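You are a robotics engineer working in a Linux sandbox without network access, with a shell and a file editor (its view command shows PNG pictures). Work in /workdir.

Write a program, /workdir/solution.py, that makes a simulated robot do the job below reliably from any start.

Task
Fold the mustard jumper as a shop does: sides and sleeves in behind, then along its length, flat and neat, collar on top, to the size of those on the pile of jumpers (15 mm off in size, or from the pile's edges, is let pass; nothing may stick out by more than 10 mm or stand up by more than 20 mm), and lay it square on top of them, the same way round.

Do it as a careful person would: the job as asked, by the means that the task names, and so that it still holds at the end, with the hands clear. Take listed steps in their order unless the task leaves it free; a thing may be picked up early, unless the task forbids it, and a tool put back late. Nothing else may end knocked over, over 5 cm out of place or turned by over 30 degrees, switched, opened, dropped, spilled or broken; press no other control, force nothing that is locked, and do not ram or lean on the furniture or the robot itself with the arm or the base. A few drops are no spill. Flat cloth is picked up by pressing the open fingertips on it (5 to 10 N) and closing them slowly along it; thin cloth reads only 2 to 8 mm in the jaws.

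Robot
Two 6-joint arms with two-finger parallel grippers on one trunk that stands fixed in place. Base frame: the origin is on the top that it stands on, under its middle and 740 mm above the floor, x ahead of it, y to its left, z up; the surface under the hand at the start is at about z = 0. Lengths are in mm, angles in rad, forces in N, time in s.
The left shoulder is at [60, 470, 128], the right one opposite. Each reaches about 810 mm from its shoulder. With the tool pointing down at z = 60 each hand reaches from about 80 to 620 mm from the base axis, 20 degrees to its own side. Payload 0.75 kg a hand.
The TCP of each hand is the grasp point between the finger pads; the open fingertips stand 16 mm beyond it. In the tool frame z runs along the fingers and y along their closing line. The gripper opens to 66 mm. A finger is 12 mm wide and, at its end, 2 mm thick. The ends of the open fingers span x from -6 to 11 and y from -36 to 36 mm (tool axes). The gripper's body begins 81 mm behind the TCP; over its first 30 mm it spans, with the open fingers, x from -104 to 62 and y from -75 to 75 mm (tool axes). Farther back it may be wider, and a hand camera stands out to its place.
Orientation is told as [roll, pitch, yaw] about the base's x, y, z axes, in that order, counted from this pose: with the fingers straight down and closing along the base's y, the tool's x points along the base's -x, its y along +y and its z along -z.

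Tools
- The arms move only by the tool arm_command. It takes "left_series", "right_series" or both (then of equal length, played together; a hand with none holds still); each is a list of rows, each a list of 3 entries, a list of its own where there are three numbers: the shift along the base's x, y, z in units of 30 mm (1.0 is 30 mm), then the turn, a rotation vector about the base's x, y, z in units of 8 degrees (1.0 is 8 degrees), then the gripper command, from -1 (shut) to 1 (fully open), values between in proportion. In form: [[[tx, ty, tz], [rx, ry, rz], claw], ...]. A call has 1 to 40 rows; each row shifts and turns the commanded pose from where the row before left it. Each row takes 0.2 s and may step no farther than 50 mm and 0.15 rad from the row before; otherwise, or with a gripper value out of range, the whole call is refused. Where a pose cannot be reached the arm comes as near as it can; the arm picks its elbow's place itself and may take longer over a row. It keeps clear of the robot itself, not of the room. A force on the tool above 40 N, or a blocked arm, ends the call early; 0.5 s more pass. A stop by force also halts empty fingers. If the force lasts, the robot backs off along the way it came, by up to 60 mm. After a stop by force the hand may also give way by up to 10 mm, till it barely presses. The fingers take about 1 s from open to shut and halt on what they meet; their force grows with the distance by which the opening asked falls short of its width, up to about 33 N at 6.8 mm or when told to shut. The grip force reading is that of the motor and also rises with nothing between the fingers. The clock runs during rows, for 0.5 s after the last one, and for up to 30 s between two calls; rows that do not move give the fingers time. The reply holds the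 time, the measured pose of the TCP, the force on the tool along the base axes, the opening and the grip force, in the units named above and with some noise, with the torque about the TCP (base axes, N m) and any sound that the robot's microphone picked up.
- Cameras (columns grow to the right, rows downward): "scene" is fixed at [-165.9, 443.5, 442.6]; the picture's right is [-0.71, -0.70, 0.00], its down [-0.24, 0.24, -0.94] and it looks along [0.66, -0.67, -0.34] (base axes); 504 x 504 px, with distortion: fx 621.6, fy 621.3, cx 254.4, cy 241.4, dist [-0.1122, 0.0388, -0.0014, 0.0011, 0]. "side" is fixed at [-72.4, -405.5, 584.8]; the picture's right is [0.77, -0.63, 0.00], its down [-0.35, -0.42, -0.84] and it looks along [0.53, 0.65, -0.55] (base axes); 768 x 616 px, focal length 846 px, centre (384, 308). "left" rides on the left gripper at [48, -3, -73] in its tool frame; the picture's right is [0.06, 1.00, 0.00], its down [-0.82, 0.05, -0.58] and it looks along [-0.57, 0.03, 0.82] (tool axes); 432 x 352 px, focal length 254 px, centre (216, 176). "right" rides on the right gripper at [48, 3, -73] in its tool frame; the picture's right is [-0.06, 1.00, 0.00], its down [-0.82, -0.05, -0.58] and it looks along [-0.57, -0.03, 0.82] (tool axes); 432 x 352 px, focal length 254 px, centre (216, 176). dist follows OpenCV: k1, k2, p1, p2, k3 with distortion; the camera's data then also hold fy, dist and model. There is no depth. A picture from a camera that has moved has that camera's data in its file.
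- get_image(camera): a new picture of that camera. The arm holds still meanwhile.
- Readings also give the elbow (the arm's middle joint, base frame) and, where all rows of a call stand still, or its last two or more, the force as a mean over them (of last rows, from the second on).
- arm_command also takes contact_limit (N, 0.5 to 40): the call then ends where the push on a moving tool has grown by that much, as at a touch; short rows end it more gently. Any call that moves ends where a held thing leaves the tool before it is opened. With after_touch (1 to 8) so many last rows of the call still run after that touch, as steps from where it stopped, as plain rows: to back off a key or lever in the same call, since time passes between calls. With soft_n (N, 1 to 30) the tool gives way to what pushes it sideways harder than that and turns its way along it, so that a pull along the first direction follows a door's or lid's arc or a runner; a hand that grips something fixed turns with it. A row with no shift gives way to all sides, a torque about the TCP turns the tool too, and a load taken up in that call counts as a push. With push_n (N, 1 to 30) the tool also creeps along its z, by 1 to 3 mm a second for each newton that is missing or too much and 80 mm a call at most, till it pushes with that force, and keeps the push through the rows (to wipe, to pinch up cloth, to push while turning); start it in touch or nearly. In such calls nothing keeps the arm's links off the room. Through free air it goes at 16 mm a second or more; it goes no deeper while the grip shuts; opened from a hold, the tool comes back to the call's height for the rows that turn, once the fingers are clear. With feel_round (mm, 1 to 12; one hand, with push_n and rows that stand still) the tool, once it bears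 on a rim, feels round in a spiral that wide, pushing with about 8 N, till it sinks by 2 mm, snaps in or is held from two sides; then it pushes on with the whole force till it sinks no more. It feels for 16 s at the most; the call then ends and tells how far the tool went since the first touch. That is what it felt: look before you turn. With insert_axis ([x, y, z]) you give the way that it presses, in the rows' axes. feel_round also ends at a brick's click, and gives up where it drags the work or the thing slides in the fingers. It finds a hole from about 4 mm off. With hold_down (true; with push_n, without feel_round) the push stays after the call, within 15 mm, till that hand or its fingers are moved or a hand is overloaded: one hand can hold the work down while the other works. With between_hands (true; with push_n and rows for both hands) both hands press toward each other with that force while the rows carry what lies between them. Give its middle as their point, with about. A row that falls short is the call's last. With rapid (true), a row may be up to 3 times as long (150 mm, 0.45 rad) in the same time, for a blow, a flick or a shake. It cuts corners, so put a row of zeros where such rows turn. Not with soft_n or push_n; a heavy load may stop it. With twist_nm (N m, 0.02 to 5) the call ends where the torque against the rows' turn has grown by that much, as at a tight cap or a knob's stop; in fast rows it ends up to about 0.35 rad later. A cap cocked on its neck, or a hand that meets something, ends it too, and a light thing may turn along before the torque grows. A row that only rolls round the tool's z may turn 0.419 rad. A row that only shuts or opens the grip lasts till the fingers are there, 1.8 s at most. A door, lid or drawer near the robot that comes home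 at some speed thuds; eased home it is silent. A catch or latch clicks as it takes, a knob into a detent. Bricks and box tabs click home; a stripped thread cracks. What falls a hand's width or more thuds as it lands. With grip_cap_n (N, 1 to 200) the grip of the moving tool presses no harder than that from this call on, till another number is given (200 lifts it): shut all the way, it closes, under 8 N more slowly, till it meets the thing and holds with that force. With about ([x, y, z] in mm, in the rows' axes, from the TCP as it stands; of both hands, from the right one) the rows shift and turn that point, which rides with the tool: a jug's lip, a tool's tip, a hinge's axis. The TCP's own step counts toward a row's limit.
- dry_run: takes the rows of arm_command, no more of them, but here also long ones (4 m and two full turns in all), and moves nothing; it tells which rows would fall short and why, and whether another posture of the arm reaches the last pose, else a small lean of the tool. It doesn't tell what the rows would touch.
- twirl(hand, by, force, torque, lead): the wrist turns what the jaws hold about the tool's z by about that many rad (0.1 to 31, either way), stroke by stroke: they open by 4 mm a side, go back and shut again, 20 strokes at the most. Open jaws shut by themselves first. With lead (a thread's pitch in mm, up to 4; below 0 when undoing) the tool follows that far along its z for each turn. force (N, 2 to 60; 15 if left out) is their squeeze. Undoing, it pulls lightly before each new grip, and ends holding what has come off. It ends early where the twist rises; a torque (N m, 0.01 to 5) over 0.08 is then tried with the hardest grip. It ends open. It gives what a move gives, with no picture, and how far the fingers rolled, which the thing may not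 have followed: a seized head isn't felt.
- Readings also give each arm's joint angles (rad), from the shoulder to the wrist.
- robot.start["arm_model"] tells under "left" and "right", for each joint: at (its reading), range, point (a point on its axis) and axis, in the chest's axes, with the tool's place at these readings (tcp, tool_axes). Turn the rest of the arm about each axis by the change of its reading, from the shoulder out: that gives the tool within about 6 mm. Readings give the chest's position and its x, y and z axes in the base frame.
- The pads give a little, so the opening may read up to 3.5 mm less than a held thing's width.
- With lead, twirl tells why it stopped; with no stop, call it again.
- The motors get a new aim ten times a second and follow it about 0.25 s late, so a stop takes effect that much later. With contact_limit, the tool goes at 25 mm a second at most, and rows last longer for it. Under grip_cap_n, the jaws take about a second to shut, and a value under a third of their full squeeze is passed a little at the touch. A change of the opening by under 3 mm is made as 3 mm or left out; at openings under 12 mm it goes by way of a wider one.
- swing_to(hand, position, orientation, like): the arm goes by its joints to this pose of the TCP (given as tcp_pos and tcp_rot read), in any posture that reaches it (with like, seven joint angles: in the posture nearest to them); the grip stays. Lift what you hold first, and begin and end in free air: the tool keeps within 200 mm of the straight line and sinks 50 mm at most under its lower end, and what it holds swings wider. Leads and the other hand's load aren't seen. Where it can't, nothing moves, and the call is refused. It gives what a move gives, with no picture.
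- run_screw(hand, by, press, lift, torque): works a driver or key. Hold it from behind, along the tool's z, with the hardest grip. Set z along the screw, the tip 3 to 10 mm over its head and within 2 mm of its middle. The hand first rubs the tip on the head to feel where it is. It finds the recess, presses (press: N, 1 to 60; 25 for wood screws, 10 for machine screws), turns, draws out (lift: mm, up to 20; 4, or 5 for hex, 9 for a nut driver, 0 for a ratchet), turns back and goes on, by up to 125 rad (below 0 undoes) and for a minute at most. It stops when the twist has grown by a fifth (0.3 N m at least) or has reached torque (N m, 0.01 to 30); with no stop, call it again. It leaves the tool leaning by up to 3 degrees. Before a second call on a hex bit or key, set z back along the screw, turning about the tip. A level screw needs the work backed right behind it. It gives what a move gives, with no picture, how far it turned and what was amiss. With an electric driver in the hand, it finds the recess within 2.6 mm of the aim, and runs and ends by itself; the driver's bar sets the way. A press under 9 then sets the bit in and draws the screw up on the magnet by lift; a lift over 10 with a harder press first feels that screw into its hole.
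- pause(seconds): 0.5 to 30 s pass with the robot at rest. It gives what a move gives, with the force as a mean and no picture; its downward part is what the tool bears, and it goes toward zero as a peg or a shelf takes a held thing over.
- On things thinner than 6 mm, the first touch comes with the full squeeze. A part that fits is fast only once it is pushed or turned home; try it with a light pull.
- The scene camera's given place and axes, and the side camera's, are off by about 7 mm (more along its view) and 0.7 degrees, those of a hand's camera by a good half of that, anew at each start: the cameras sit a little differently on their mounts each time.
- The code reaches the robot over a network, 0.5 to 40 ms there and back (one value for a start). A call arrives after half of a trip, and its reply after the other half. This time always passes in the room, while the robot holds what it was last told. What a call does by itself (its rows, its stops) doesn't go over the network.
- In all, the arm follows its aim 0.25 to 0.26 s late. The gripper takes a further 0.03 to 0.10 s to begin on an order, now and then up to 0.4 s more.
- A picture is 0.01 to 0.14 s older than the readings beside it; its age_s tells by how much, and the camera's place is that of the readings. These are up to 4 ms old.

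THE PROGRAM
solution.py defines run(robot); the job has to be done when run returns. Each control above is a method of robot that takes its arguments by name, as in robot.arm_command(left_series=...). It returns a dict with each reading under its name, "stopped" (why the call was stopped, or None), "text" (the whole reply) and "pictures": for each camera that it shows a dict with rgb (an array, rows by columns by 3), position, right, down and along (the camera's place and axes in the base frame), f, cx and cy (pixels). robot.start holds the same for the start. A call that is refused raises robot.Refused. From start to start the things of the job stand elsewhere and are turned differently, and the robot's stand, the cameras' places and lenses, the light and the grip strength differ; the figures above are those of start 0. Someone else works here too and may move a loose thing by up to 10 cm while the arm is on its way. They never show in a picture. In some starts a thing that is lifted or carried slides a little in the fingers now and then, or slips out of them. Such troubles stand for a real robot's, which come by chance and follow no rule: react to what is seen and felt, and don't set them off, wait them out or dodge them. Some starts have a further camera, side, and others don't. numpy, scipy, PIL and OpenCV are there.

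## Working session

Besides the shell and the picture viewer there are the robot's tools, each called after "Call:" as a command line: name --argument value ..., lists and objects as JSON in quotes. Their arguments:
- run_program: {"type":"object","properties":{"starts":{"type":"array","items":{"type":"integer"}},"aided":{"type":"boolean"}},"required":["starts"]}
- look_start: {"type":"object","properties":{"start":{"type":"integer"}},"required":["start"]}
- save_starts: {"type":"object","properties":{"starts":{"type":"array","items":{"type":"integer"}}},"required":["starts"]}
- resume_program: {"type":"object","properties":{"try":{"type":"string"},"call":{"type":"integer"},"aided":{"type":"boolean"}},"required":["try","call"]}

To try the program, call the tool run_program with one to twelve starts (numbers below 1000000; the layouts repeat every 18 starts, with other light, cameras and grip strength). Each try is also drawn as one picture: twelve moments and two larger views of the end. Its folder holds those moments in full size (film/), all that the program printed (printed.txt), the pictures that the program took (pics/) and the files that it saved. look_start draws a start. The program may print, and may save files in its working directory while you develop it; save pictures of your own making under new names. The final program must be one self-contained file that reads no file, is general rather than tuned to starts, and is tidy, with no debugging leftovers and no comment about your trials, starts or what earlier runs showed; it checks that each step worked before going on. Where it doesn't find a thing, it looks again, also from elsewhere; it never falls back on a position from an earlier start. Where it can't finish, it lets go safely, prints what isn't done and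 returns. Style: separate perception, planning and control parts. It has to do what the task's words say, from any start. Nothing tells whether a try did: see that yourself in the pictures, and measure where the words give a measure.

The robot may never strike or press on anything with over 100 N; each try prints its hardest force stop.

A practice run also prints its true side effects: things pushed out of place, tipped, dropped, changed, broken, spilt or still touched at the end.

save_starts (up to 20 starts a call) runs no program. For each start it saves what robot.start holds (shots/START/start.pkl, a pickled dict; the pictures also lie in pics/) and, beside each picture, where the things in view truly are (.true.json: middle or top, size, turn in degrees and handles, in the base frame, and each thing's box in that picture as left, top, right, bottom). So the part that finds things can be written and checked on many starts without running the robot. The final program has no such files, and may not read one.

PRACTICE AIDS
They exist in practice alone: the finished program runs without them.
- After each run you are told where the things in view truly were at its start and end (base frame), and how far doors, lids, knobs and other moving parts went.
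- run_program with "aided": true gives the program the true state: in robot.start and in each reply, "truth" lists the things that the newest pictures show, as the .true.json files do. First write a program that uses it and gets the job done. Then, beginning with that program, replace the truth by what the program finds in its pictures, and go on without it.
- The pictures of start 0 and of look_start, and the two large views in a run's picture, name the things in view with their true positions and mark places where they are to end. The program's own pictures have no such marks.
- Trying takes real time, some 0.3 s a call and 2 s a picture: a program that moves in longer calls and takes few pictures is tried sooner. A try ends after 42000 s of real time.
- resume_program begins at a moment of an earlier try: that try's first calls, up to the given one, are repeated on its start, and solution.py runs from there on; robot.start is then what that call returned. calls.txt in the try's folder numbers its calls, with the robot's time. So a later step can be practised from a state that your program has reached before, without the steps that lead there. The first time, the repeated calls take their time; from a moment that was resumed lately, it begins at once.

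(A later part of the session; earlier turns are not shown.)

View /tmp/s.png

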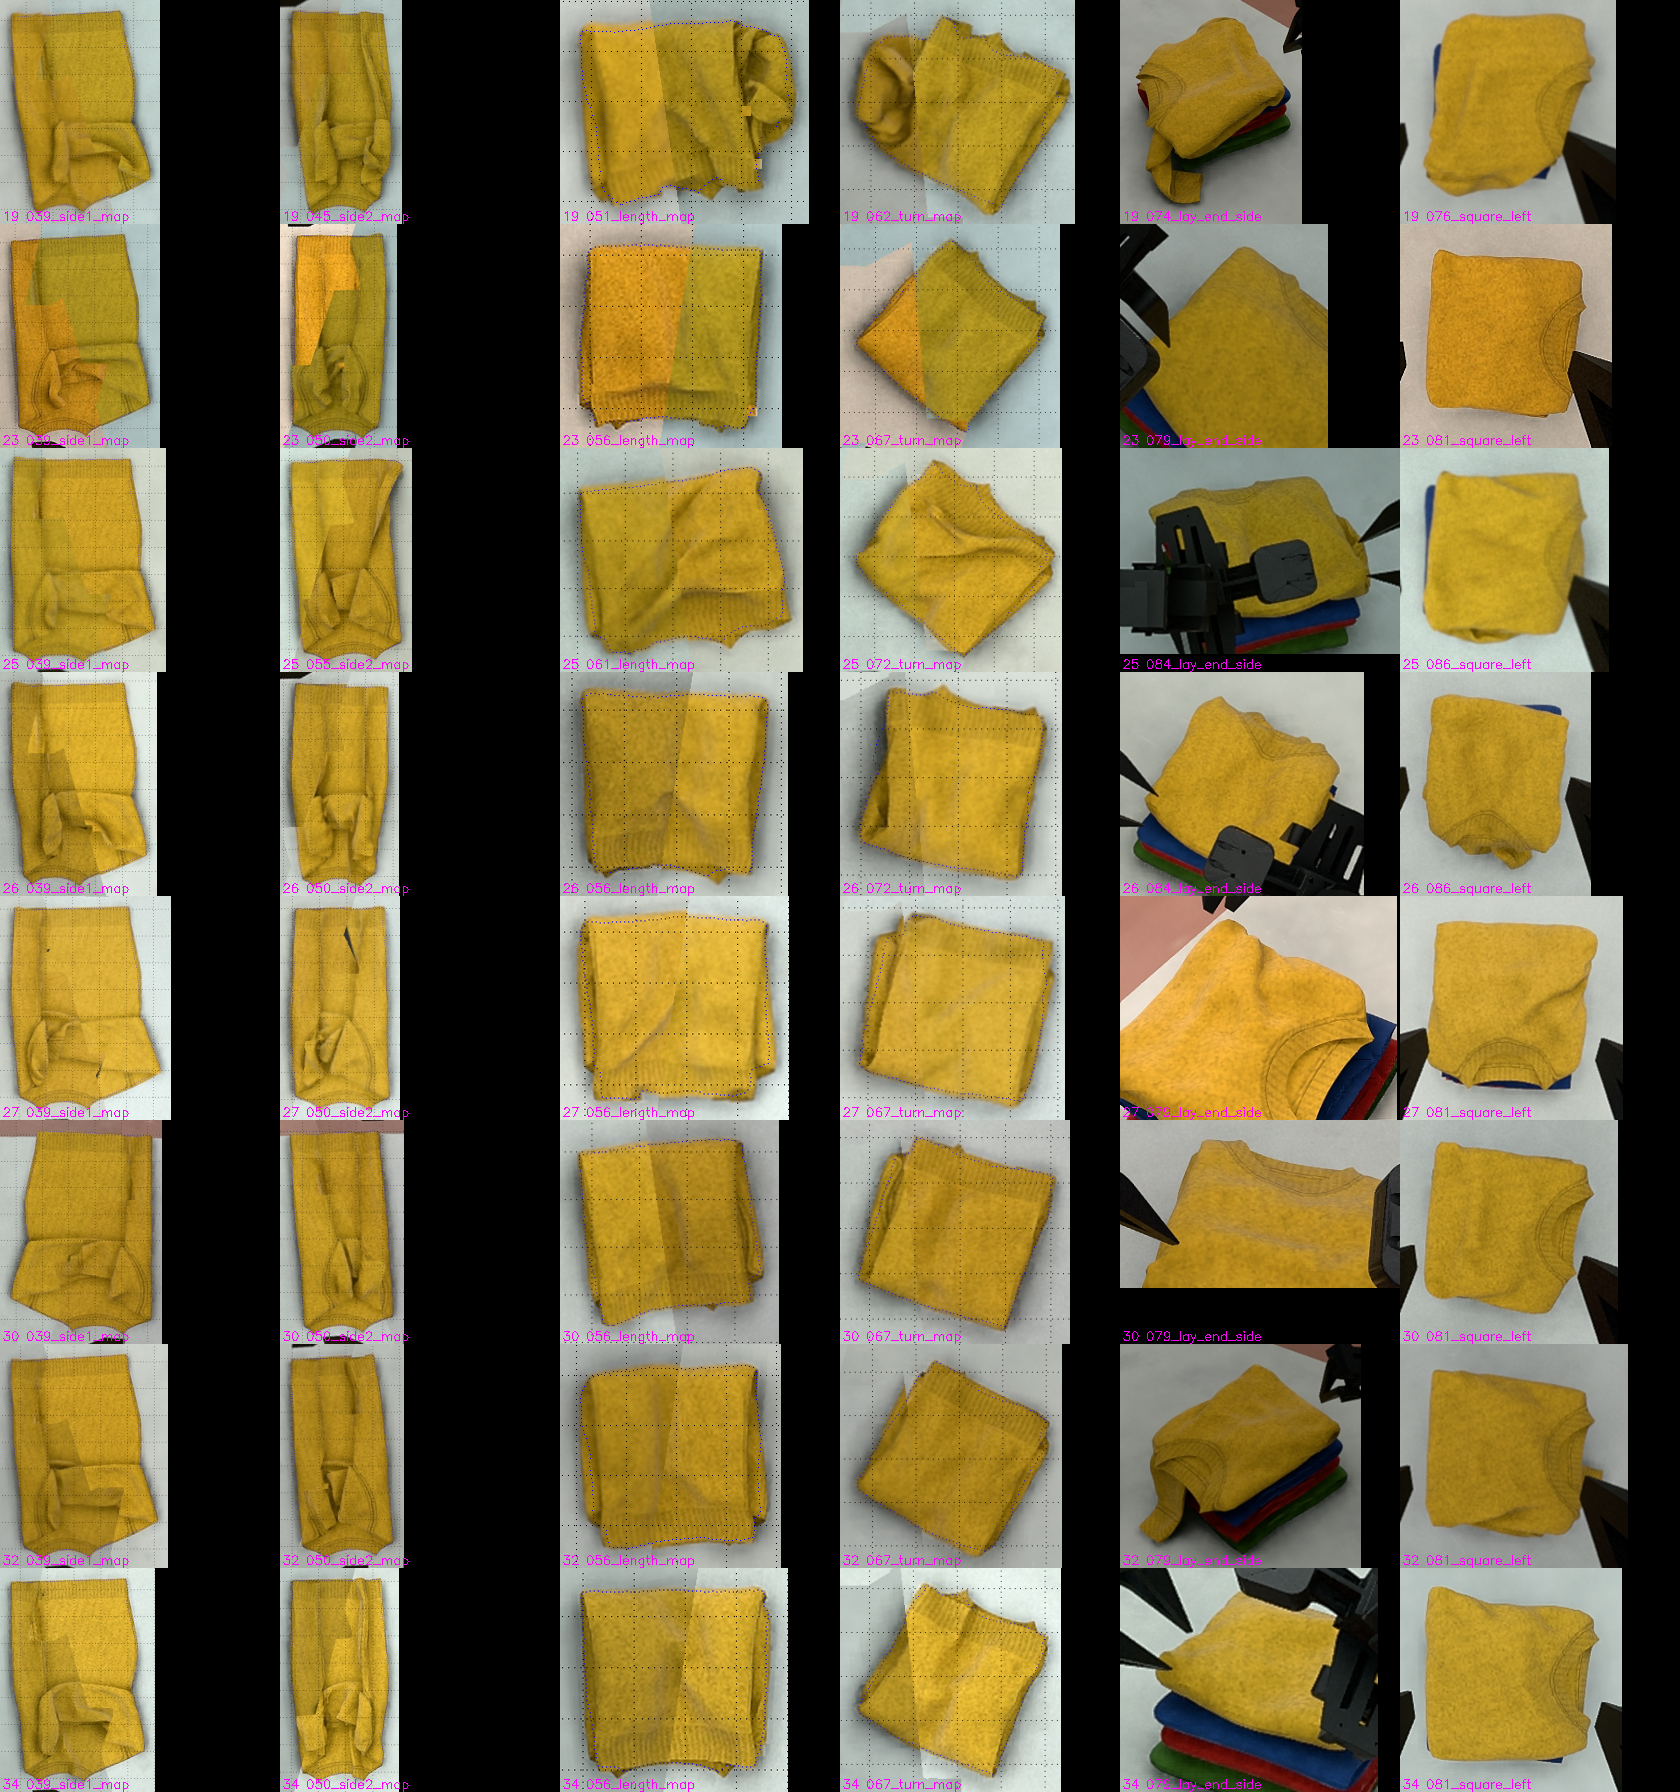

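```bash
cd /workdir/dev; wc -l src/*.py; cat src/a_base.py src/c_planning.py
```

```text
  290 src/a_base.py
  234 src/b_perception.py
  237 src/c_planning.py
  202 src/d_control.py
  315 src/e_job.py
 1278 total
"""Fold the mustard jumper as a shop does and lay it square on the pile.

The jumper lies face down. Its sleeves and sides are folded in, then the hem goes over the
collar. The packet is turned round, hung from its fold by both hands and draped on the pile,
which brings the collar on top. Only one arm reaches the pile's place, so the pile is slid
nearer for that and pushed back afterwards.

Lengths are in mm, forces in N, and angles in degrees except for joints and rotation vectors.
"""
from dataclasses import dataclass, replace

import cv2
import numpy as np
from scipy.ndimage import map_coordinates
from scipy.optimize import least_squares
from scipy.spatial.transform import Rotation

HANDS = ("left", "right")
SIDE = {"left": 1, "right": -1}
HAND_ON = {1: "left", -1: "right"}


class Setback(Exception):
    """A move went wrong in a way that a new look and another try may mend."""


class Unfinished(Exception):
    """The job cannot be taken any further."""


# ---------------------------------------------------------------------------------------------
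# Geometry
# ---------------------------------------------------------------------------------------------

def direction(heading):
    return np.array([np.cos(np.radians(heading)), np.sin(np.radians(heading))])


def bearing(vector):
    return np.degrees(np.arctan2(vector[1], vector[0]))


def wrapped(angle, period=360):
    return (angle + period / 2) % period - period / 2


def unit(vector):
    return np.asarray(vector, float) / np.linalg.norm(vector)


def rotation(vector):
    angle = np.linalg.norm(vector)
    if angle < 1e-12:
        return np.eye(3)
    x, y, z = np.asarray(vector) / angle
    cross = np.array([[0, -z, y], [z, 0, -x], [-y, x, 0]])
    return np.eye(3) + np.sin(angle) * cross + (1 - np.cos(angle)) * cross @ cross


def turn_between(start, end):
    return Rotation.from_matrix(end @ start.T).as_rotvec()


def densified(corners, step):
    edges = zip(corners, np.roll(corners, -1, axis=0))
    return np.vstack([np.linspace(a, b, int(np.linalg.norm(b - a) / step) + 1, endpoint=False)
                      for a, b in edges])


@dataclass(frozen=True)
class Frame:
    """A place on the table; u runs along its heading and v to the left of that."""
    x: float
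    y: float
    heading: float

    @property
    def origin(self):
        return np.array([self.x, self.y])

    @property
    def axes(self):
        return np.array([direction(self.heading), direction(self.heading + 90)])

    def world(self, uv):
        return self.origin + np.asarray(uv) @ self.axes

    def local(self, xy):
        return (np.asarray(xy) - self.origin) @ self.axes.T

    def moved(self, u=0.0, v=0.0, turn=0.0):
        return Frame(*self.world([u, v]), self.heading + turn)

    def toward(self, goal, share):
        return Frame(*(self.origin + share * (goal.origin - self.origin)),
                     self.heading + share * (goal.heading - self.heading))

    def is_near(self, other, distance, angle):
        return (np.linalg.norm(other.origin - self.origin) <= distance
                and abs(other.heading - self.heading) <= angle)

    def pose(self, uv, z, turn=0.0, pitch=0.0, roll=0.0):
        return pose(self.world(uv), z, self.heading + turn, pitch, roll)


@dataclass(frozen=True)
class Box:
    """A rectangle round the origin of a frame, at the height of its outline."""
    frame: Frame
    length: float
    width: float
    height: float

    def distance(self, xy):
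        beyond = np.abs(self.frame.local(xy)) - [self.length / 2, self.width / 2]
        return beyond.max(axis=-1)


class Shape:
    """A closed outline, with the signed distance to it (negative inside)."""
    MARGIN = 160

    def __init__(self, points):
        self.points = np.asarray(points, float)
        self.corner = np.floor(self.points.min(axis=0)) - self.MARGIN
        size = (self.points.max(axis=0) + self.MARGIN - self.corner).astype(int)
        inside = np.zeros(size, np.uint8)
        polygon = np.round((self.points - self.corner)[:, ::-1] * 16).astype(np.int32)
        cv2.fillPoly(inside, [polygon], 1, shift=4)
        self.centroid = self.corner + np.argwhere(inside).mean(axis=0)
        field = (cv2.distanceTransform(1 - inside, cv2.DIST_L2, cv2.DIST_MASK_PRECISE)
                 - cv2.distanceTransform(inside, cv2.DIST_L2, cv2.DIST_MASK_PRECISE))
        self.field = cv2.GaussianBlur(field, (0, 0), 1.0).astype(float)

    def distance(self, xy):
        cells = np.moveaxis(np.asarray(xy) - self.corner, -1, 0)
        return map_coordinates(self.field, cells, order=1, mode="nearest")

    def across(self, frame, u):
        """The lowest and highest v of the outline at this u."""
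        return self._span(frame.local(self.points), u)

    def along(self, frame, v):
        """The lowest and highest u of the outline at this v."""
        return self._span(frame.local(self.points)[:, ::-1], v)

    @staticmethod
    def _span(points, at):
        cut = points[np.abs(points[:, 0] - at) < 4, 1]
        if len(cut) == 0:
            raise Setback("the jumper's outline is not as expected")
        return np.array([cut.min(), cut.max()])


# ---------------------------------------------------------------------------------------------
# Arm model
# ---------------------------------------------------------------------------------------------

FINGERS_DOWN = np.diag([-1.0, 1.0, -1.0])
FINGERTIPS = np.array([2.5, 0.0, 16.0])     # from the TCP, in tool axes
CAMERA_TO_TIPS = np.array([-45.5, 0.0, 89.0])
WRIST_TO_TIPS = 216
UPPER_ARM, FOREARM = 306, 300
EASY_REACH = 575                            # shoulder to wrist
FULL_OPENING = 66
MOVING_JOINTS = [0, 1, 3, 4, 5, 6]
SAGGING_JOINTS = [1, 2, 4]
# Likely size of an arm's errors: joint offsets, sag under load, the camera's shift and turn.
ERROR_SIZES = np.array([0.04] * 6 + [0.004] * 3 + [4.0] * 3 + [0.01] * 3)


def pose(xy, z, heading, pitch=0.0, roll=0.0):
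    """A wish for the fingertips. The hand's camera looks toward the heading; pitch points
    the fingers that way and roll to the left of it."""
    return np.array([xy[0], xy[1], z, heading, pitch, roll], float)


def raised(wish, z):
    return np.r_[wish[:2], z, wish[3:]]


def tool_axes(heading, pitch, roll):
    return Rotation.from_euler("ZXY", [heading, roll, -pitch], degrees=True).as_matrix() \
        @ FINGERS_DOWN


class Arm:
    """Kinematics of one arm, with the errors that lie between its readings and the truth."""

    def __init__(self, start, hand):
        model, chest = start["arm_model"][hand], np.array(start["chest position"])
        self.hand = hand
        self.rest = np.array(model["at"])[MOVING_JOINTS]
        self.limits = np.array(model["range"])[MOVING_JOINTS]
        self.pivots = np.array(model["point"])[MOVING_JOINTS] + chest
        self.hinges = np.array([unit(model["axis"][j]) for j in MOVING_JOINTS])
        self.rest_tcp = np.array(model["tcp"]) + chest
        self.rest_axes = Rotation.from_matrix(np.array(model["tool_axes"]).T).as_matrix()
        self.shoulder = self.pivots[1]
        self.errors = np.zeros(len(ERROR_SIZES))
        self.read(start)

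    def read(self, reply):
        self.joints = np.array(reply[self.hand + "_joint angles"])[MOVING_JOINTS]
        self.read_tcp = np.array(reply[self.hand + "_tcp_pos"])
        turn = Rotation.from_euler("xyz", reply[self.hand + "_tcp_rot"])
        self.read_axes = turn.as_matrix() @ FINGERS_DOWN
        self.gap = reply[self.hand + "_finger_gap"]
        self.support = reply[self.hand + "_force"][2]
        self.correct(self.errors)

    def correct(self, errors):
        self.errors = errors
        tcp, self.axes = self.truly(self.read_tcp, self.read_axes, self.joints, errors)
        self.tips = tcp + self.axes @ FINGERTIPS

    def chain(self, joints):
        """TCP, tool axes, and each joint's pivot and hinge."""
        turn, shift, pivots, hinges = np.eye(3), np.zeros(3), [], []
        for hinge, pivot, angle in zip(self.hinges, self.pivots, joints - self.rest):
            pivots.append(turn @ pivot + shift)
            hinges.append(turn @ hinge)
            step = rotation(hinge * angle)
            shift = turn @ (pivot - step @ pivot) + shift
            turn = turn @ step
        return turn @ self.rest_tcp + shift, turn @ self.rest_axes, np.array(pivots), \
            np.array(hinges)

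    def offsets(self, joints, errors):
        """True joint angles less the read ones."""
        tcp, axes, pivots, hinges = self.chain(joints)
        masses = np.array([(pivots[1] + pivots[2]) / 2, (pivots[2] + pivots[4]) / 2,
                           tcp + axes @ [10, 0, -110]])
        weights = np.array([8.0, 8.0, 9.0])
        offsets = errors[:6].copy()
        for first, joint in enumerate(SAGGING_JOINTS):
            lever = weights[first:] @ (masses[first:] - pivots[joint]) / 1000
            offsets[joint] += errors[6 + first] * (hinges[joint] @ [-lever[1], lever[0], 0])
        return offsets

    def truly(self, position, axes, joints, errors):
        """Where something on the hand truly is, given where it is read to be."""
        read_tcp, read_axes = self.chain(joints)[:2]
        true_tcp, true_axes = self.chain(joints + self.offsets(joints, errors))[:2]
        turn = true_axes @ read_axes.T
        return true_tcp + turn @ (position - read_tcp), turn @ axes

    def command_for(self, tips, axes, joints):
        """The TCP, axes and joints to ask for so that the fingertips truly get there."""
        tcp = tips - axes @ FINGERTIPS
        joints = joints + self.offsets(joints, self.errors)
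        for _ in range(60):
            now, now_axes, pivots, hinges = self.chain(joints)
            miss = np.r_[tcp - now, 200 * turn_between(now_axes, axes)]
            if np.linalg.norm(miss) < 0.2:
                break
            jacobian = np.vstack([np.cross(hinges, now - pivots).T, 200 * hinges.T])
            step = np.linalg.solve(jacobian.T @ jacobian + 100 * np.eye(6), jacobian.T @ miss)
            joints = np.clip(joints + step * min(1, 0.3 / np.abs(step).max()), *self.limits.T)
        joints = joints - self.offsets(joints, self.errors)
        return *self.chain(joints)[:2], joints

    def stretch(self, wish):
        """Distance from the shoulder to the wrist."""
        wrist = wish[:3] - WRIST_TO_TIPS * tool_axes(*wish[3:])[:, 2]
        return np.linalg.norm(wrist - self.shoulder)

    def leaned(self, wish):
        """The tool axes nearest to the wish that are in reach and clear the table."""
        pitch, roll = np.meshgrid(wish[4] + np.arange(-45, 56), wish[5] + np.arange(-55, 56))
        a, b = np.radians(pitch), np.radians(roll)
        fingers = np.stack([np.sin(a), np.cos(a) * np.sin(b), -np.cos(a) * np.cos(b)], -1)
        fingers = fingers @ rotation([0, 0, np.radians(wish[3])]).T
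        wrist = wish[:3] - WRIST_TO_TIPS * fingers - self.shoulder
        stretch = np.linalg.norm(wrist, axis=-1)
        radius = np.linalg.norm(wrist[..., :2], axis=-1)
        elbow = (stretch ** 2 + FOREARM ** 2 - UPPER_ARM ** 2) / (2 * FOREARM * stretch)
        slope = np.arctan2(wrist[..., 2], radius) - np.arccos(np.clip(elbow, -1, 1))
        outward = (wrist[..., :2] * fingers[..., :2]).sum(-1) / radius
        bend = np.arccos(np.clip(np.cos(slope) * outward + np.sin(slope) * fingers[..., 2], -1, 1))
        body = (max(wish[2], 0) - 75 * np.abs(np.sin(b))
                + (97 * np.cos(a) + np.minimum(104 * np.sin(a), -62 * np.sin(a))) * np.cos(b))
        breaches = ((stretch - EASY_REACH) / 4, (bend - 2.05) / 0.02, (170 - radius) / 10,
                    (14 - body) / 3)
        cost = ((pitch - wish[4]) / 35) ** 2 + ((roll - wish[5]) / 15) ** 2 \
            + sum(np.maximum(0, breach) ** 2 for breach in breaches)
        best = np.unravel_index(cost.argmin(), cost.shape)
        return tool_axes(wish[3], pitch[best], roll[best])


# ---------------------------------------------------------------------------------------------
# Planning
# ---------------------------------------------------------------------------------------------

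WORK_X = 140                    # where the neck lies best for both hands
PARKING = (295, -150)           # where the packet waits for the pile
LOADING = (335, 165)            # where both hands reach over the pile
SPLAY = 30                      # two hands that work side by side lean apart by this
SLEEVE_CREASE = -19             # its heading in the jumper's frame
FOLDED_SLEEVE_REACH = 220
STRIP_SPREAD = 10               # the strip widens by this when it is folded along its length
SHOULDER_SLACK, HEM_SLACK = 30, 26      # cloth that a side's crease and its pinch use up
LENGTH_SLACK = 36                       # the same for the fold along the length
PILE_RIM = 8                    # the pile's corners stand out beyond its outline
CALIBRATION_POSES = ((-90, 150, 260, 0, -15, -15), (-60, 130, 250, 50, -20, -20),
                     (-130, 120, 170, 10, 20, -20), (-70, 230, 230, -60, 0, 0),
                     (70, 150, 200, -120, -10, 15), (20, 260, 150, -90, 15, 0))
LIFT = ((3, 40), (18, 90), (45, 140), (70, 180), (80, 215))
DRAPE = ((-162, 130, 0), (-112, 128, 6), (-62, 104, 14), (-32, 78, 20), (-12, 51, 26), (0, 25, 30))


@dataclass
class Carry:
    """Each hand pinches at the first pose of its way and lets go at the last."""
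    ways: dict
    opening: float
    withdraw: tuple = (0, 0)


def mirrored(wish, side):
    return np.asarray(wish, float) * [1, side, 1, side, 1, side]


def calibration_poses(centre):
    return [{hand: mirrored(wish, SIDE[hand]) + [centre[0], centre[1] / 2, 0, 0, 0, 0]
             for hand in HANDS} for wish in CALIBRATION_POSES]


def survey_pose(arm, frame, half_width, stagger):
    """Above the hand's own edge of the jumper, or as near to that as the arm reaches. The hands
    are staggered, so that each sees past its fingers to one end."""
    side = SIDE[arm.hand]
    ahead = stagger * side * (1 if frame.y > 0 else -1)
    wish = frame.pose((ahead, side * half_width), 330, -side * 90, -2)
    while arm.stretch(wish) > EASY_REACH - 5 and wish[2] > 200:
        wish += [0, 8 * np.sign(arm.shoulder[1] - wish[1]), -6, 0, 0, 0]
    return wish


def uncrossed(wishes):
    """The same poses, with each hand drawn out to its own side of the other."""
    if len(wishes) < 2:
        return wishes
    gap = wishes["left"][1] - wishes["right"][1]
    outward = max(0, 110 - gap / 2) if gap < 90 else 0
    return {hand: wish + [0, SIDE[hand] * outward, 0, 0, 0, 0] for hand, wish in wishes.items()}


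def aside_pose(hand, middle_y):
    return pose((290, middle_y + SIDE[hand] * 360), 260, -SIDE[hand] * 90)


def overhead_poses(arm, frame, z, offsets, half_size=135):
    """Poses with the camera at these offsets over the frame and all round it in view."""
    def poses(heading):
        for offset in offsets:
            pitch = -np.degrees(np.arctan2(half_size + offset, z - 90))
            camera = np.r_[frame.origin + offset * direction(heading), z]
            tips = camera + tool_axes(heading, pitch, 0) @ CAMERA_TO_TIPS
            yield pose(tips, tips[2], heading, pitch)

    def awkwardness(heading):
        twist = abs(heading - bearing(frame.origin - arm.shoulder[:2]))
        lean = max(np.linalg.norm(turn_between(arm.leaned(wish), tool_axes(*wish[3:])))
                   for wish in poses(heading))
        return np.degrees(lean) + 0.01 * abs(heading) + max(0, twist - 140)

    return list(poses(min((frame.heading + turn for turn in (-180, -90, 0, 90)), key=awkwardness)))


def arch(start, end, height, power, count):
    """A way over a crease, flatter than a half circle so that the cloth stays slack."""
    angles = np.linspace(0, np.pi, count + 1)
    radii = (np.abs(np.cos(angles)) ** power + np.sin(angles) ** power) ** (-1 / power)
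    way = np.linspace(start, end, count + 1)
    way[:, :2] = (start[:2] + end[:2]) / 2 - np.outer(radii * np.cos(angles), (end - start)[:2] / 2)
    way[:, 2] += height * radii * np.sin(angles)
    return way


def sleeve_fold(shape, frame, side):
    """The cuff goes across the back, over a crease through the armpit."""
    points = frame.local(shape.points) * [1, side]
    points = points[points[:, 1] > FOLDED_SLEEVE_REACH - 10]
    root = ARMPIT + [-48, 18]
    lengths = np.linalg.norm(points - root, axis=1)
    cuff = points[lengths > lengths.max() - 8].mean(axis=0)
    pick = cuff - 7 * unit(cuff - root)
    normal = direction(SLEEVE_CREASE + 90)
    span = 2 * (pick - ARMPIT) @ normal - 14
    place = pick - span * normal
    way = arch(frame.pose(pick * [1, side], 4, -side * 40),
               frame.pose(place * [1, side], 10, side * (40 + 2 * SLEEVE_CREASE)),
               span / 2 - 8, 1.5, 14)
    return Carry({HAND_ON[side]: way}, 30)


def side_fold(shape, frame, side, crease_at):
    """The far hand takes the shoulder, the near one the waist; crease_at(u) is the crease's v."""
    points = frame.local(shape.points) * [1, side]
    diagonal = direction(135)
    shoulder = points[np.argmax(points @ diagonal)] - 11 * diagonal
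    waist = np.array([325, (side * shape.across(frame, 325)).max() - 9])
    ways = {}
    for hand, (u, v), turn, slack in ((HAND_ON[-side], shoulder, 45, SHOULDER_SLACK),
                                      (HAND_ON[side], waist, 0, HEM_SLACK)):
        span = 2 * (v - crease_at(u)) - slack
        ways[hand] = arch(frame.pose((u, side * v), 4, side * turn),
                          frame.pose((u, side * (v - span)), 14, side * turn),
                          0.4 * span, 1.6, 10)
    return Carry(ways, 30)


def length_fold(shape, frame, length):
    """Both corners of the hem go up to the collar."""
    top = frame.local(shape.points)[:, 0].min()
    edges = shape.across(frame, 340)
    ways = {}
    for hand, side in SIDE.items():
        v = side * ((side * edges).max() - 16)
        hem = shape.along(frame, v)[1] - 9
        span = 2 * (hem - top - length) - LENGTH_SLACK
        ways[hand] = arch(frame.pose((hem, v), 4, -side * 90, SPLAY),
                          frame.pose((hem - span, v), 28, -side * 90, SPLAY),
                          0.44 * span, 1.5, 16)
    return Carry(ways, 32)


def gliding(start, goal, grips, z):
    """Ways for hands that stay at their (u, v) while the frame goes from start to goal."""
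    count = int(max(np.linalg.norm(goal.origin - start.origin) / 15,
                    abs(goal.heading - start.heading) / 5)) + 2
    frames = [start.toward(goal, share) for share in np.linspace(0, 1, count)]
    return {hand: np.array([frame.pose(uv, z, turn, pitch) for frame in frames])
            for hand, (uv, turn, pitch) in grips.items()}


def side_by_side(u, v, half_gap):
    return {hand: ((u, v + side * half_gap), -side * 90, SPLAY) for hand, side in SIDE.items()}


def pull(shape, frame, goal):
    """Two pressing hands draw the jumper toward the goal by its leading edge."""
    along, across = frame.local(goal.origin)
    if abs(along) > max(0.8 * abs(across), 20):
        u = 65 if along < 0 else 310
        grips = side_by_side(u, shape.across(frame, u).mean(), 65)
        goal = frame.moved(along, np.clip(across, -0.7 * abs(along), 0.7 * abs(along)),
                           goal.heading - frame.heading)
    else:
        side = 1 if across > 0 else -1
        v = side * (min((side * shape.across(frame, u)).max() for u in (90, 280)) - 40)
        far = 1 if frame.toward(goal, 0.5).world((280, v))[1] > 0 else -1
        grips = {HAND_ON[far]: ((280, v), -far * 90, 20), HAND_ON[-far]: ((90, v), far * 90, 20)}
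    return gliding(frame, goal, grips, 8), goal


def turning_stroke(packet, goal):
    """Two pressing hands take the packet toward the goal, by a quarter turn at the most."""
    strokes = np.ceil(max(abs(goal.heading - packet.heading), 1) / 90)
    end = packet.toward(goal, 1 / strokes)
    end = replace(end, x=max(end.x, goal.x))
    turn = end.heading - packet.heading
    return gliding(replace(packet, heading=-turn / 2), replace(end, heading=turn / 2),
                   side_by_side(0, 0, 58), 22), end


def push_offset(length, crab, turn):
    """How far beside the middle of its face a pile must be pushed to go this way."""
    return abs(92 * np.sin(np.radians(crab)) + 7000 * np.radians(turn) / length)


def loading_place(home):
    """The pile's frame for loading, turned so that one push takes it home again."""
    chord = home.origin - LOADING

    def trouble(heading):
        crab = bearing(chord) - 90 - (heading + home.heading) / 2
        return push_offset(np.linalg.norm(chord), crab, home.heading - heading) \
            + 0.5 * abs(heading + 12)

    return Frame(*LOADING, min(range(-25, 6), key=trouble))


def pile_push(start, goal, half_size):
    """The left hand's way along one face of the pile, and where that takes the pile."""
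    chord = goal.origin - start.origin
    length, turn = np.linalg.norm(chord), goal.heading - start.heading
    course = wrapped(bearing(chord) - start.heading - turn / 2)
    face = 90 * round(course / 90)
    crab = course - face
    share = min(1, 24 / max(push_offset(length, crab, turn), 1e-6))
    length *= np.cos(np.radians(crab * (1 - share)))
    crab, turn = crab * share, turn * share
    count = int(length / 15) + 1
    frames = [start]
    for _ in range(count):
        step = direction(face + crab + turn / count / 2) * length / count
        frames.append(frames[-1].moved(*step, turn / count))
    behind = -direction(face) * half_size
    lean = (face, 32) if face in (0, -90) else (face - 180 * np.sign(face), -32)
    way = [frame.pose(behind, 6, *lean) for frame in frames]
    clear = [frame.pose(behind - 28 * direction(face), 6, *lean) for frame in (start, frames[-1])]
    return np.array([clear[0], *way, clear[1]]), frames[-1]


def transfer(shape, packet, pile, pile_top):
    """The packet hangs from its fold and is trailed over the pile, collar first."""
    frame = packet.frame
    edges = shape.across(frame, -packet.length / 2 + 25)
    middle, half_gap = edges.mean(), np.ptp(edges) / 2 - 20
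    release = packet.length / 2 - 27
    hanging = pile_top + packet.length + 20
    ways = {}
    for hand, side in SIDE.items():
        v = middle + side * half_gap
        fold = shape.along(frame, v)[0] + 13
        way = [frame.pose((fold + u, v), z, -side * 90, SPLAY)
               for u, z in ((0, 6), *LIFT, (80, hanging))]
        course = [(-135, hanging, 0), (-135, pile_top + 140, 0)]
        course += [(release + u, pile_top + z, trail) for u, z, trail in DRAPE]
        way += [pile.pose((u, side * half_gap), z, -side * 90, SPLAY, -side * trail)
                for u, z, trail in course]
        ways[hand] = np.array(way)
    return Carry(ways, 46, 26 * direction(pile.heading))
```

```bash
cd /workdir/dev; cat src/d_control.py
```

```text
# ---------------------------------------------------------------------------------------------
# Control
# ---------------------------------------------------------------------------------------------

ROW_SHIFT, ROW_TURN, ROWS_PER_CALL = 49, 0.147, 40
SHIFT_UNIT, TURN_UNIT = 30, np.radians(8)
CLEAR_HEIGHT = 130
HOVER = 75
EMPTY_GAP = 0.9


class Hands:
    """Moves the true fingertips of both arms."""

    def __init__(self, robot):
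        self.robot = robot
        self.arms = {hand: Arm(robot.start, hand) for hand in HANDS}
        self.opening = dict.fromkeys(HANDS, FULL_OPENING)
        self.aim, self.command, self.trim = {}, {}, {}
        for hand in HANDS:
            self.take_stock(hand)

    def take_stock(self, hand):
        """Aim and command start afresh from where the hand is."""
        arm = self.arms[hand]
        heading, roll, pitch = Rotation.from_matrix(arm.axes @ FINGERS_DOWN).as_euler("ZXY", True)
        known = self.aim[hand][3] if hand in self.aim else 0
        self.aim[hand] = pose(arm.tips, arm.tips[2], known + wrapped(heading - known), -pitch, roll)
        self.command[hand] = (arm.read_tcp, arm.read_axes)
        self.trim[hand] = np.zeros(6)

    def look(self, hand):
        return View(self.robot.get_image(camera=hand)["pictures"][hand], self.arms[hand])

    def move(self, ways, step=45, opening=None, hold=0):
        """The hands pass their waypoints together."""
        ways = {hand: np.vstack([self.aim[hand], way]) for hand, way in ways.items()}
        legs = np.diff(np.array(list(ways.values())), axis=1)
        counts = np.maximum(np.linalg.norm(legs[..., :3], axis=-1) / step,
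                            np.linalg.norm(legs[..., 3:], axis=-1) / 8).max(axis=0)
        counts = np.maximum(np.ceil(counts - 1e-6), 1).astype(int)
        stations = np.concatenate([leg + np.arange(1, n + 1) / n for leg, n in enumerate(counts)])
        stations = np.r_[stations, [stations[-1]] * hold]
        commands = {}
        for hand, way in ways.items():
            wishes = np.array([np.interp(stations, range(len(way)), part) for part in way.T]).T
            commands[hand] = self._commands(hand, wishes)
            self.aim[hand] = way[-1]
            if opening is not None:
                self.opening[hand] = opening
        self._play(commands)

    def _commands(self, hand, wishes):
        arm, trim = self.arms[hand], self.trim[hand]
        joints, commands = arm.joints, []
        for wish in wishes:
            tcp, axes, joints = arm.command_for(wish[:3], arm.leaned(wish), joints)
            commands.append((tcp + trim[:3], rotation(trim[3:]) @ axes))
        return commands

    def _play(self, commands):
        rows = []
        for targets in zip(*commands.values()):
            steps = {hand: (tcp - self.command[hand][0], turn_between(self.command[hand][1], axes))
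                     for hand, (tcp, axes) in zip(commands, targets)}
            parts = int(max(max(np.linalg.norm(shift) / ROW_SHIFT, np.linalg.norm(turn) / ROW_TURN)
                            for shift, turn in steps.values())) + 1
            row = {}
            for hand, (shift, turn) in steps.items():
                if np.linalg.norm(shift) < 0.3 and np.linalg.norm(turn) < 0.002:
                    shift, turn = np.zeros(3), np.zeros(3)
                tcp, axes = self.command[hand]
                self.command[hand] = (tcp + shift, rotation(turn) @ axes)
                row[hand] = [(shift / parts / SHIFT_UNIT).tolist(),
                             (turn / parts / TURN_UNIT).tolist(),
                             2 * self.opening[hand] / FULL_OPENING - 1]
            rows += [row] * parts
        for first in range(0, len(rows), ROWS_PER_CALL):
            self._send({hand + "_series": [row[hand] for row in rows[first:first + ROWS_PER_CALL]]
                        for hand in commands})
        if any(np.linalg.norm(self.command[h][0] - self.arms[h].read_tcp) > 45 for h in commands):
            self._give_up("a hand fell short of its aim")

    def _send(self, series):
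        try:
            reply = self.robot.arm_command(**series)
        except self.robot.Refused as refusal:
            self._give_up(f"a move was refused: {refusal}")
        for arm in self.arms.values():
            arm.read(reply)
        if reply["stopped"]:
            self._give_up(f"a move was stopped: {reply['stopped']}")

    def _give_up(self, reason):
        for hand in HANDS:
            self.take_stock(hand)
        raise Setback(reason)

    def travel(self, goals, hold=0):
        """Up into free air, clear of each other, and to the goals with open fingers."""
        def free(wishes):
            return {hand: raised(wish, max(wish[2], CLEAR_HEIGHT)) for hand, wish in wishes.items()}

        here = {hand: self.aim[hand] for hand in goals}
        stops = [here]
        for stop in (free(here), uncrossed(free(here)), uncrossed(free(goals)), free(goals), goals):
            if any(np.any(stop[hand] != stops[-1][hand]) for hand in goals):
                stops.append(stop)
        self.move({hand: [stop[hand] for stop in stops[1:] or stops] for hand in goals},
                  opening=FULL_OPENING, hold=hold)

    def grip(self, hands, opening):
        self.move({hand: self.aim[hand] for hand in hands}, opening=opening)

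    def settle(self, hands):
        """Trim away the soft joints' miss over the table."""
        for _ in range(3):
            late = {}
            for hand in hands:
                arm, aim = self.arms[hand], self.aim[hand]
                axes = arm.leaned(aim)
                turn = turn_between(arm.axes, axes)
                if np.linalg.norm((aim[:3] - arm.tips)[:2]) > 1.5 or np.linalg.norm(turn) > 0.03:
                    shift = (aim[:3] - arm.tips + (arm.axes - axes) @ FINGERTIPS) * [1, 1, 0]
                    limit = np.repeat([15, 0.06], 3)
                    self.trim[hand] = np.clip(self.trim[hand] + np.r_[shift, 0.7 * turn],
                                              -limit, limit)
                    late[hand] = aim
            if not late:
                return
            self.move(late)

    def press(self, goals, force, opening):
        """From above the goals, the fingertips come down till they press with this force."""
        self.move({hand: raised(goal, goal[2] + 14) for hand, goal in goals.items()}, step=22,
                  opening=opening)
        self.settle(goals)
        free = {hand: self.arms[hand].support for hand in goals}
        self.move({hand: raised(goal, goal[2] + 1) for hand, goal in goals.items()}, step=7)
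        while True:
            lower = {}
            for hand, goal in goals.items():
                arm, aim = self.arms[hand], self.aim[hand]
                if (arm.support - free[hand] < force and arm.tips[2] - aim[2] < 14 + force
                        and aim[2] > goal[2] - 35):
                    step = np.interp(np.linalg.norm(arm.tips - arm.shoulder), [380, 600], [2.5, 6])
                    lower[hand] = raised(aim, aim[2] - step)
            if not lower:
                return
            self.move(lower)

    def holding(self, hands):
        return all(self.arms[hand].gap > EMPTY_GAP for hand in hands)

    def carry(self, plan, force):
        """Pinch the cloth, take it along the ways and let go; after a mishap, put it back."""
        self.press({hand: way[0] for hand, way in plan.ways.items()}, force, plan.opening)
        self.grip(plan.ways, 0)
        self.grip(plan.ways, 0)
        if not self.holding(plan.ways):
            raise Setback("the fingers missed the cloth")
        for hand, way in plan.ways.items():
            self.aim[hand] = way[0]
        try:
            self.move({hand: way[1:] for hand, way in plan.ways.items()}, step=25)
            if not self.holding(plan.ways):
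                raise Setback("the cloth slipped out of the fingers")
        except Setback:
            self._retrace(plan.ways)
            raise
        self.let_go(plan.ways, 0.7 * plan.opening, plan.withdraw)

    def _retrace(self, ways):
        if any(self.holding([hand]) for hand in ways):
            misses = sum(np.linalg.norm(way[:, :3] - self.arms[hand].tips, axis=1)
                         for hand, way in ways.items())
            self.move({hand: way[misses.argmin()::-1] for hand, way in ways.items()}, step=25)

    def let_go(self, hands, opening=30, withdraw=(0, 0)):
        self.grip(hands, opening)
        self.move({hand: self.aim[hand] + [[*withdraw, 18, 0, 0, 0], [*withdraw, 65, 0, 0, 0]]
                   for hand in hands}, step=17)

    def drag(self, ways, force):
        """Press on something with open fingertips and slide it along the ways."""
        self.press({hand: way[0] for hand, way in ways.items()}, force, FULL_OPENING)
        self.move({hand: [raised(wish, self.aim[hand][2]) for wish in way[1:]]
                   for hand, way in ways.items()}, step=18)
        self.move({hand: raised(way[-1], way[-1][2] + 60) for hand, way in ways.items()}, step=20)

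    def shove(self, hand, way):
        """Push along the way with the open fingertips just clear of the table."""
        arm = self.arms[hand]
        self.travel({hand: raised(way[0], CLEAR_HEIGHT + 40)})
        self.press({hand: way[0]}, 4, FULL_OPENING)
        level = z = arm.tips[2] + 2
        for first in range(1, len(way) - 1, 3):
            self.move({hand: [raised(wish, z) for wish in way[first:-1][:3]]}, step=16)
            z -= np.clip(0.7 * (arm.tips[2] - level), -3, 4)
        self.move({hand: [raised(way[-1], level + 10), raised(way[-1], CLEAR_HEIGHT + 40)]}, step=25)
```

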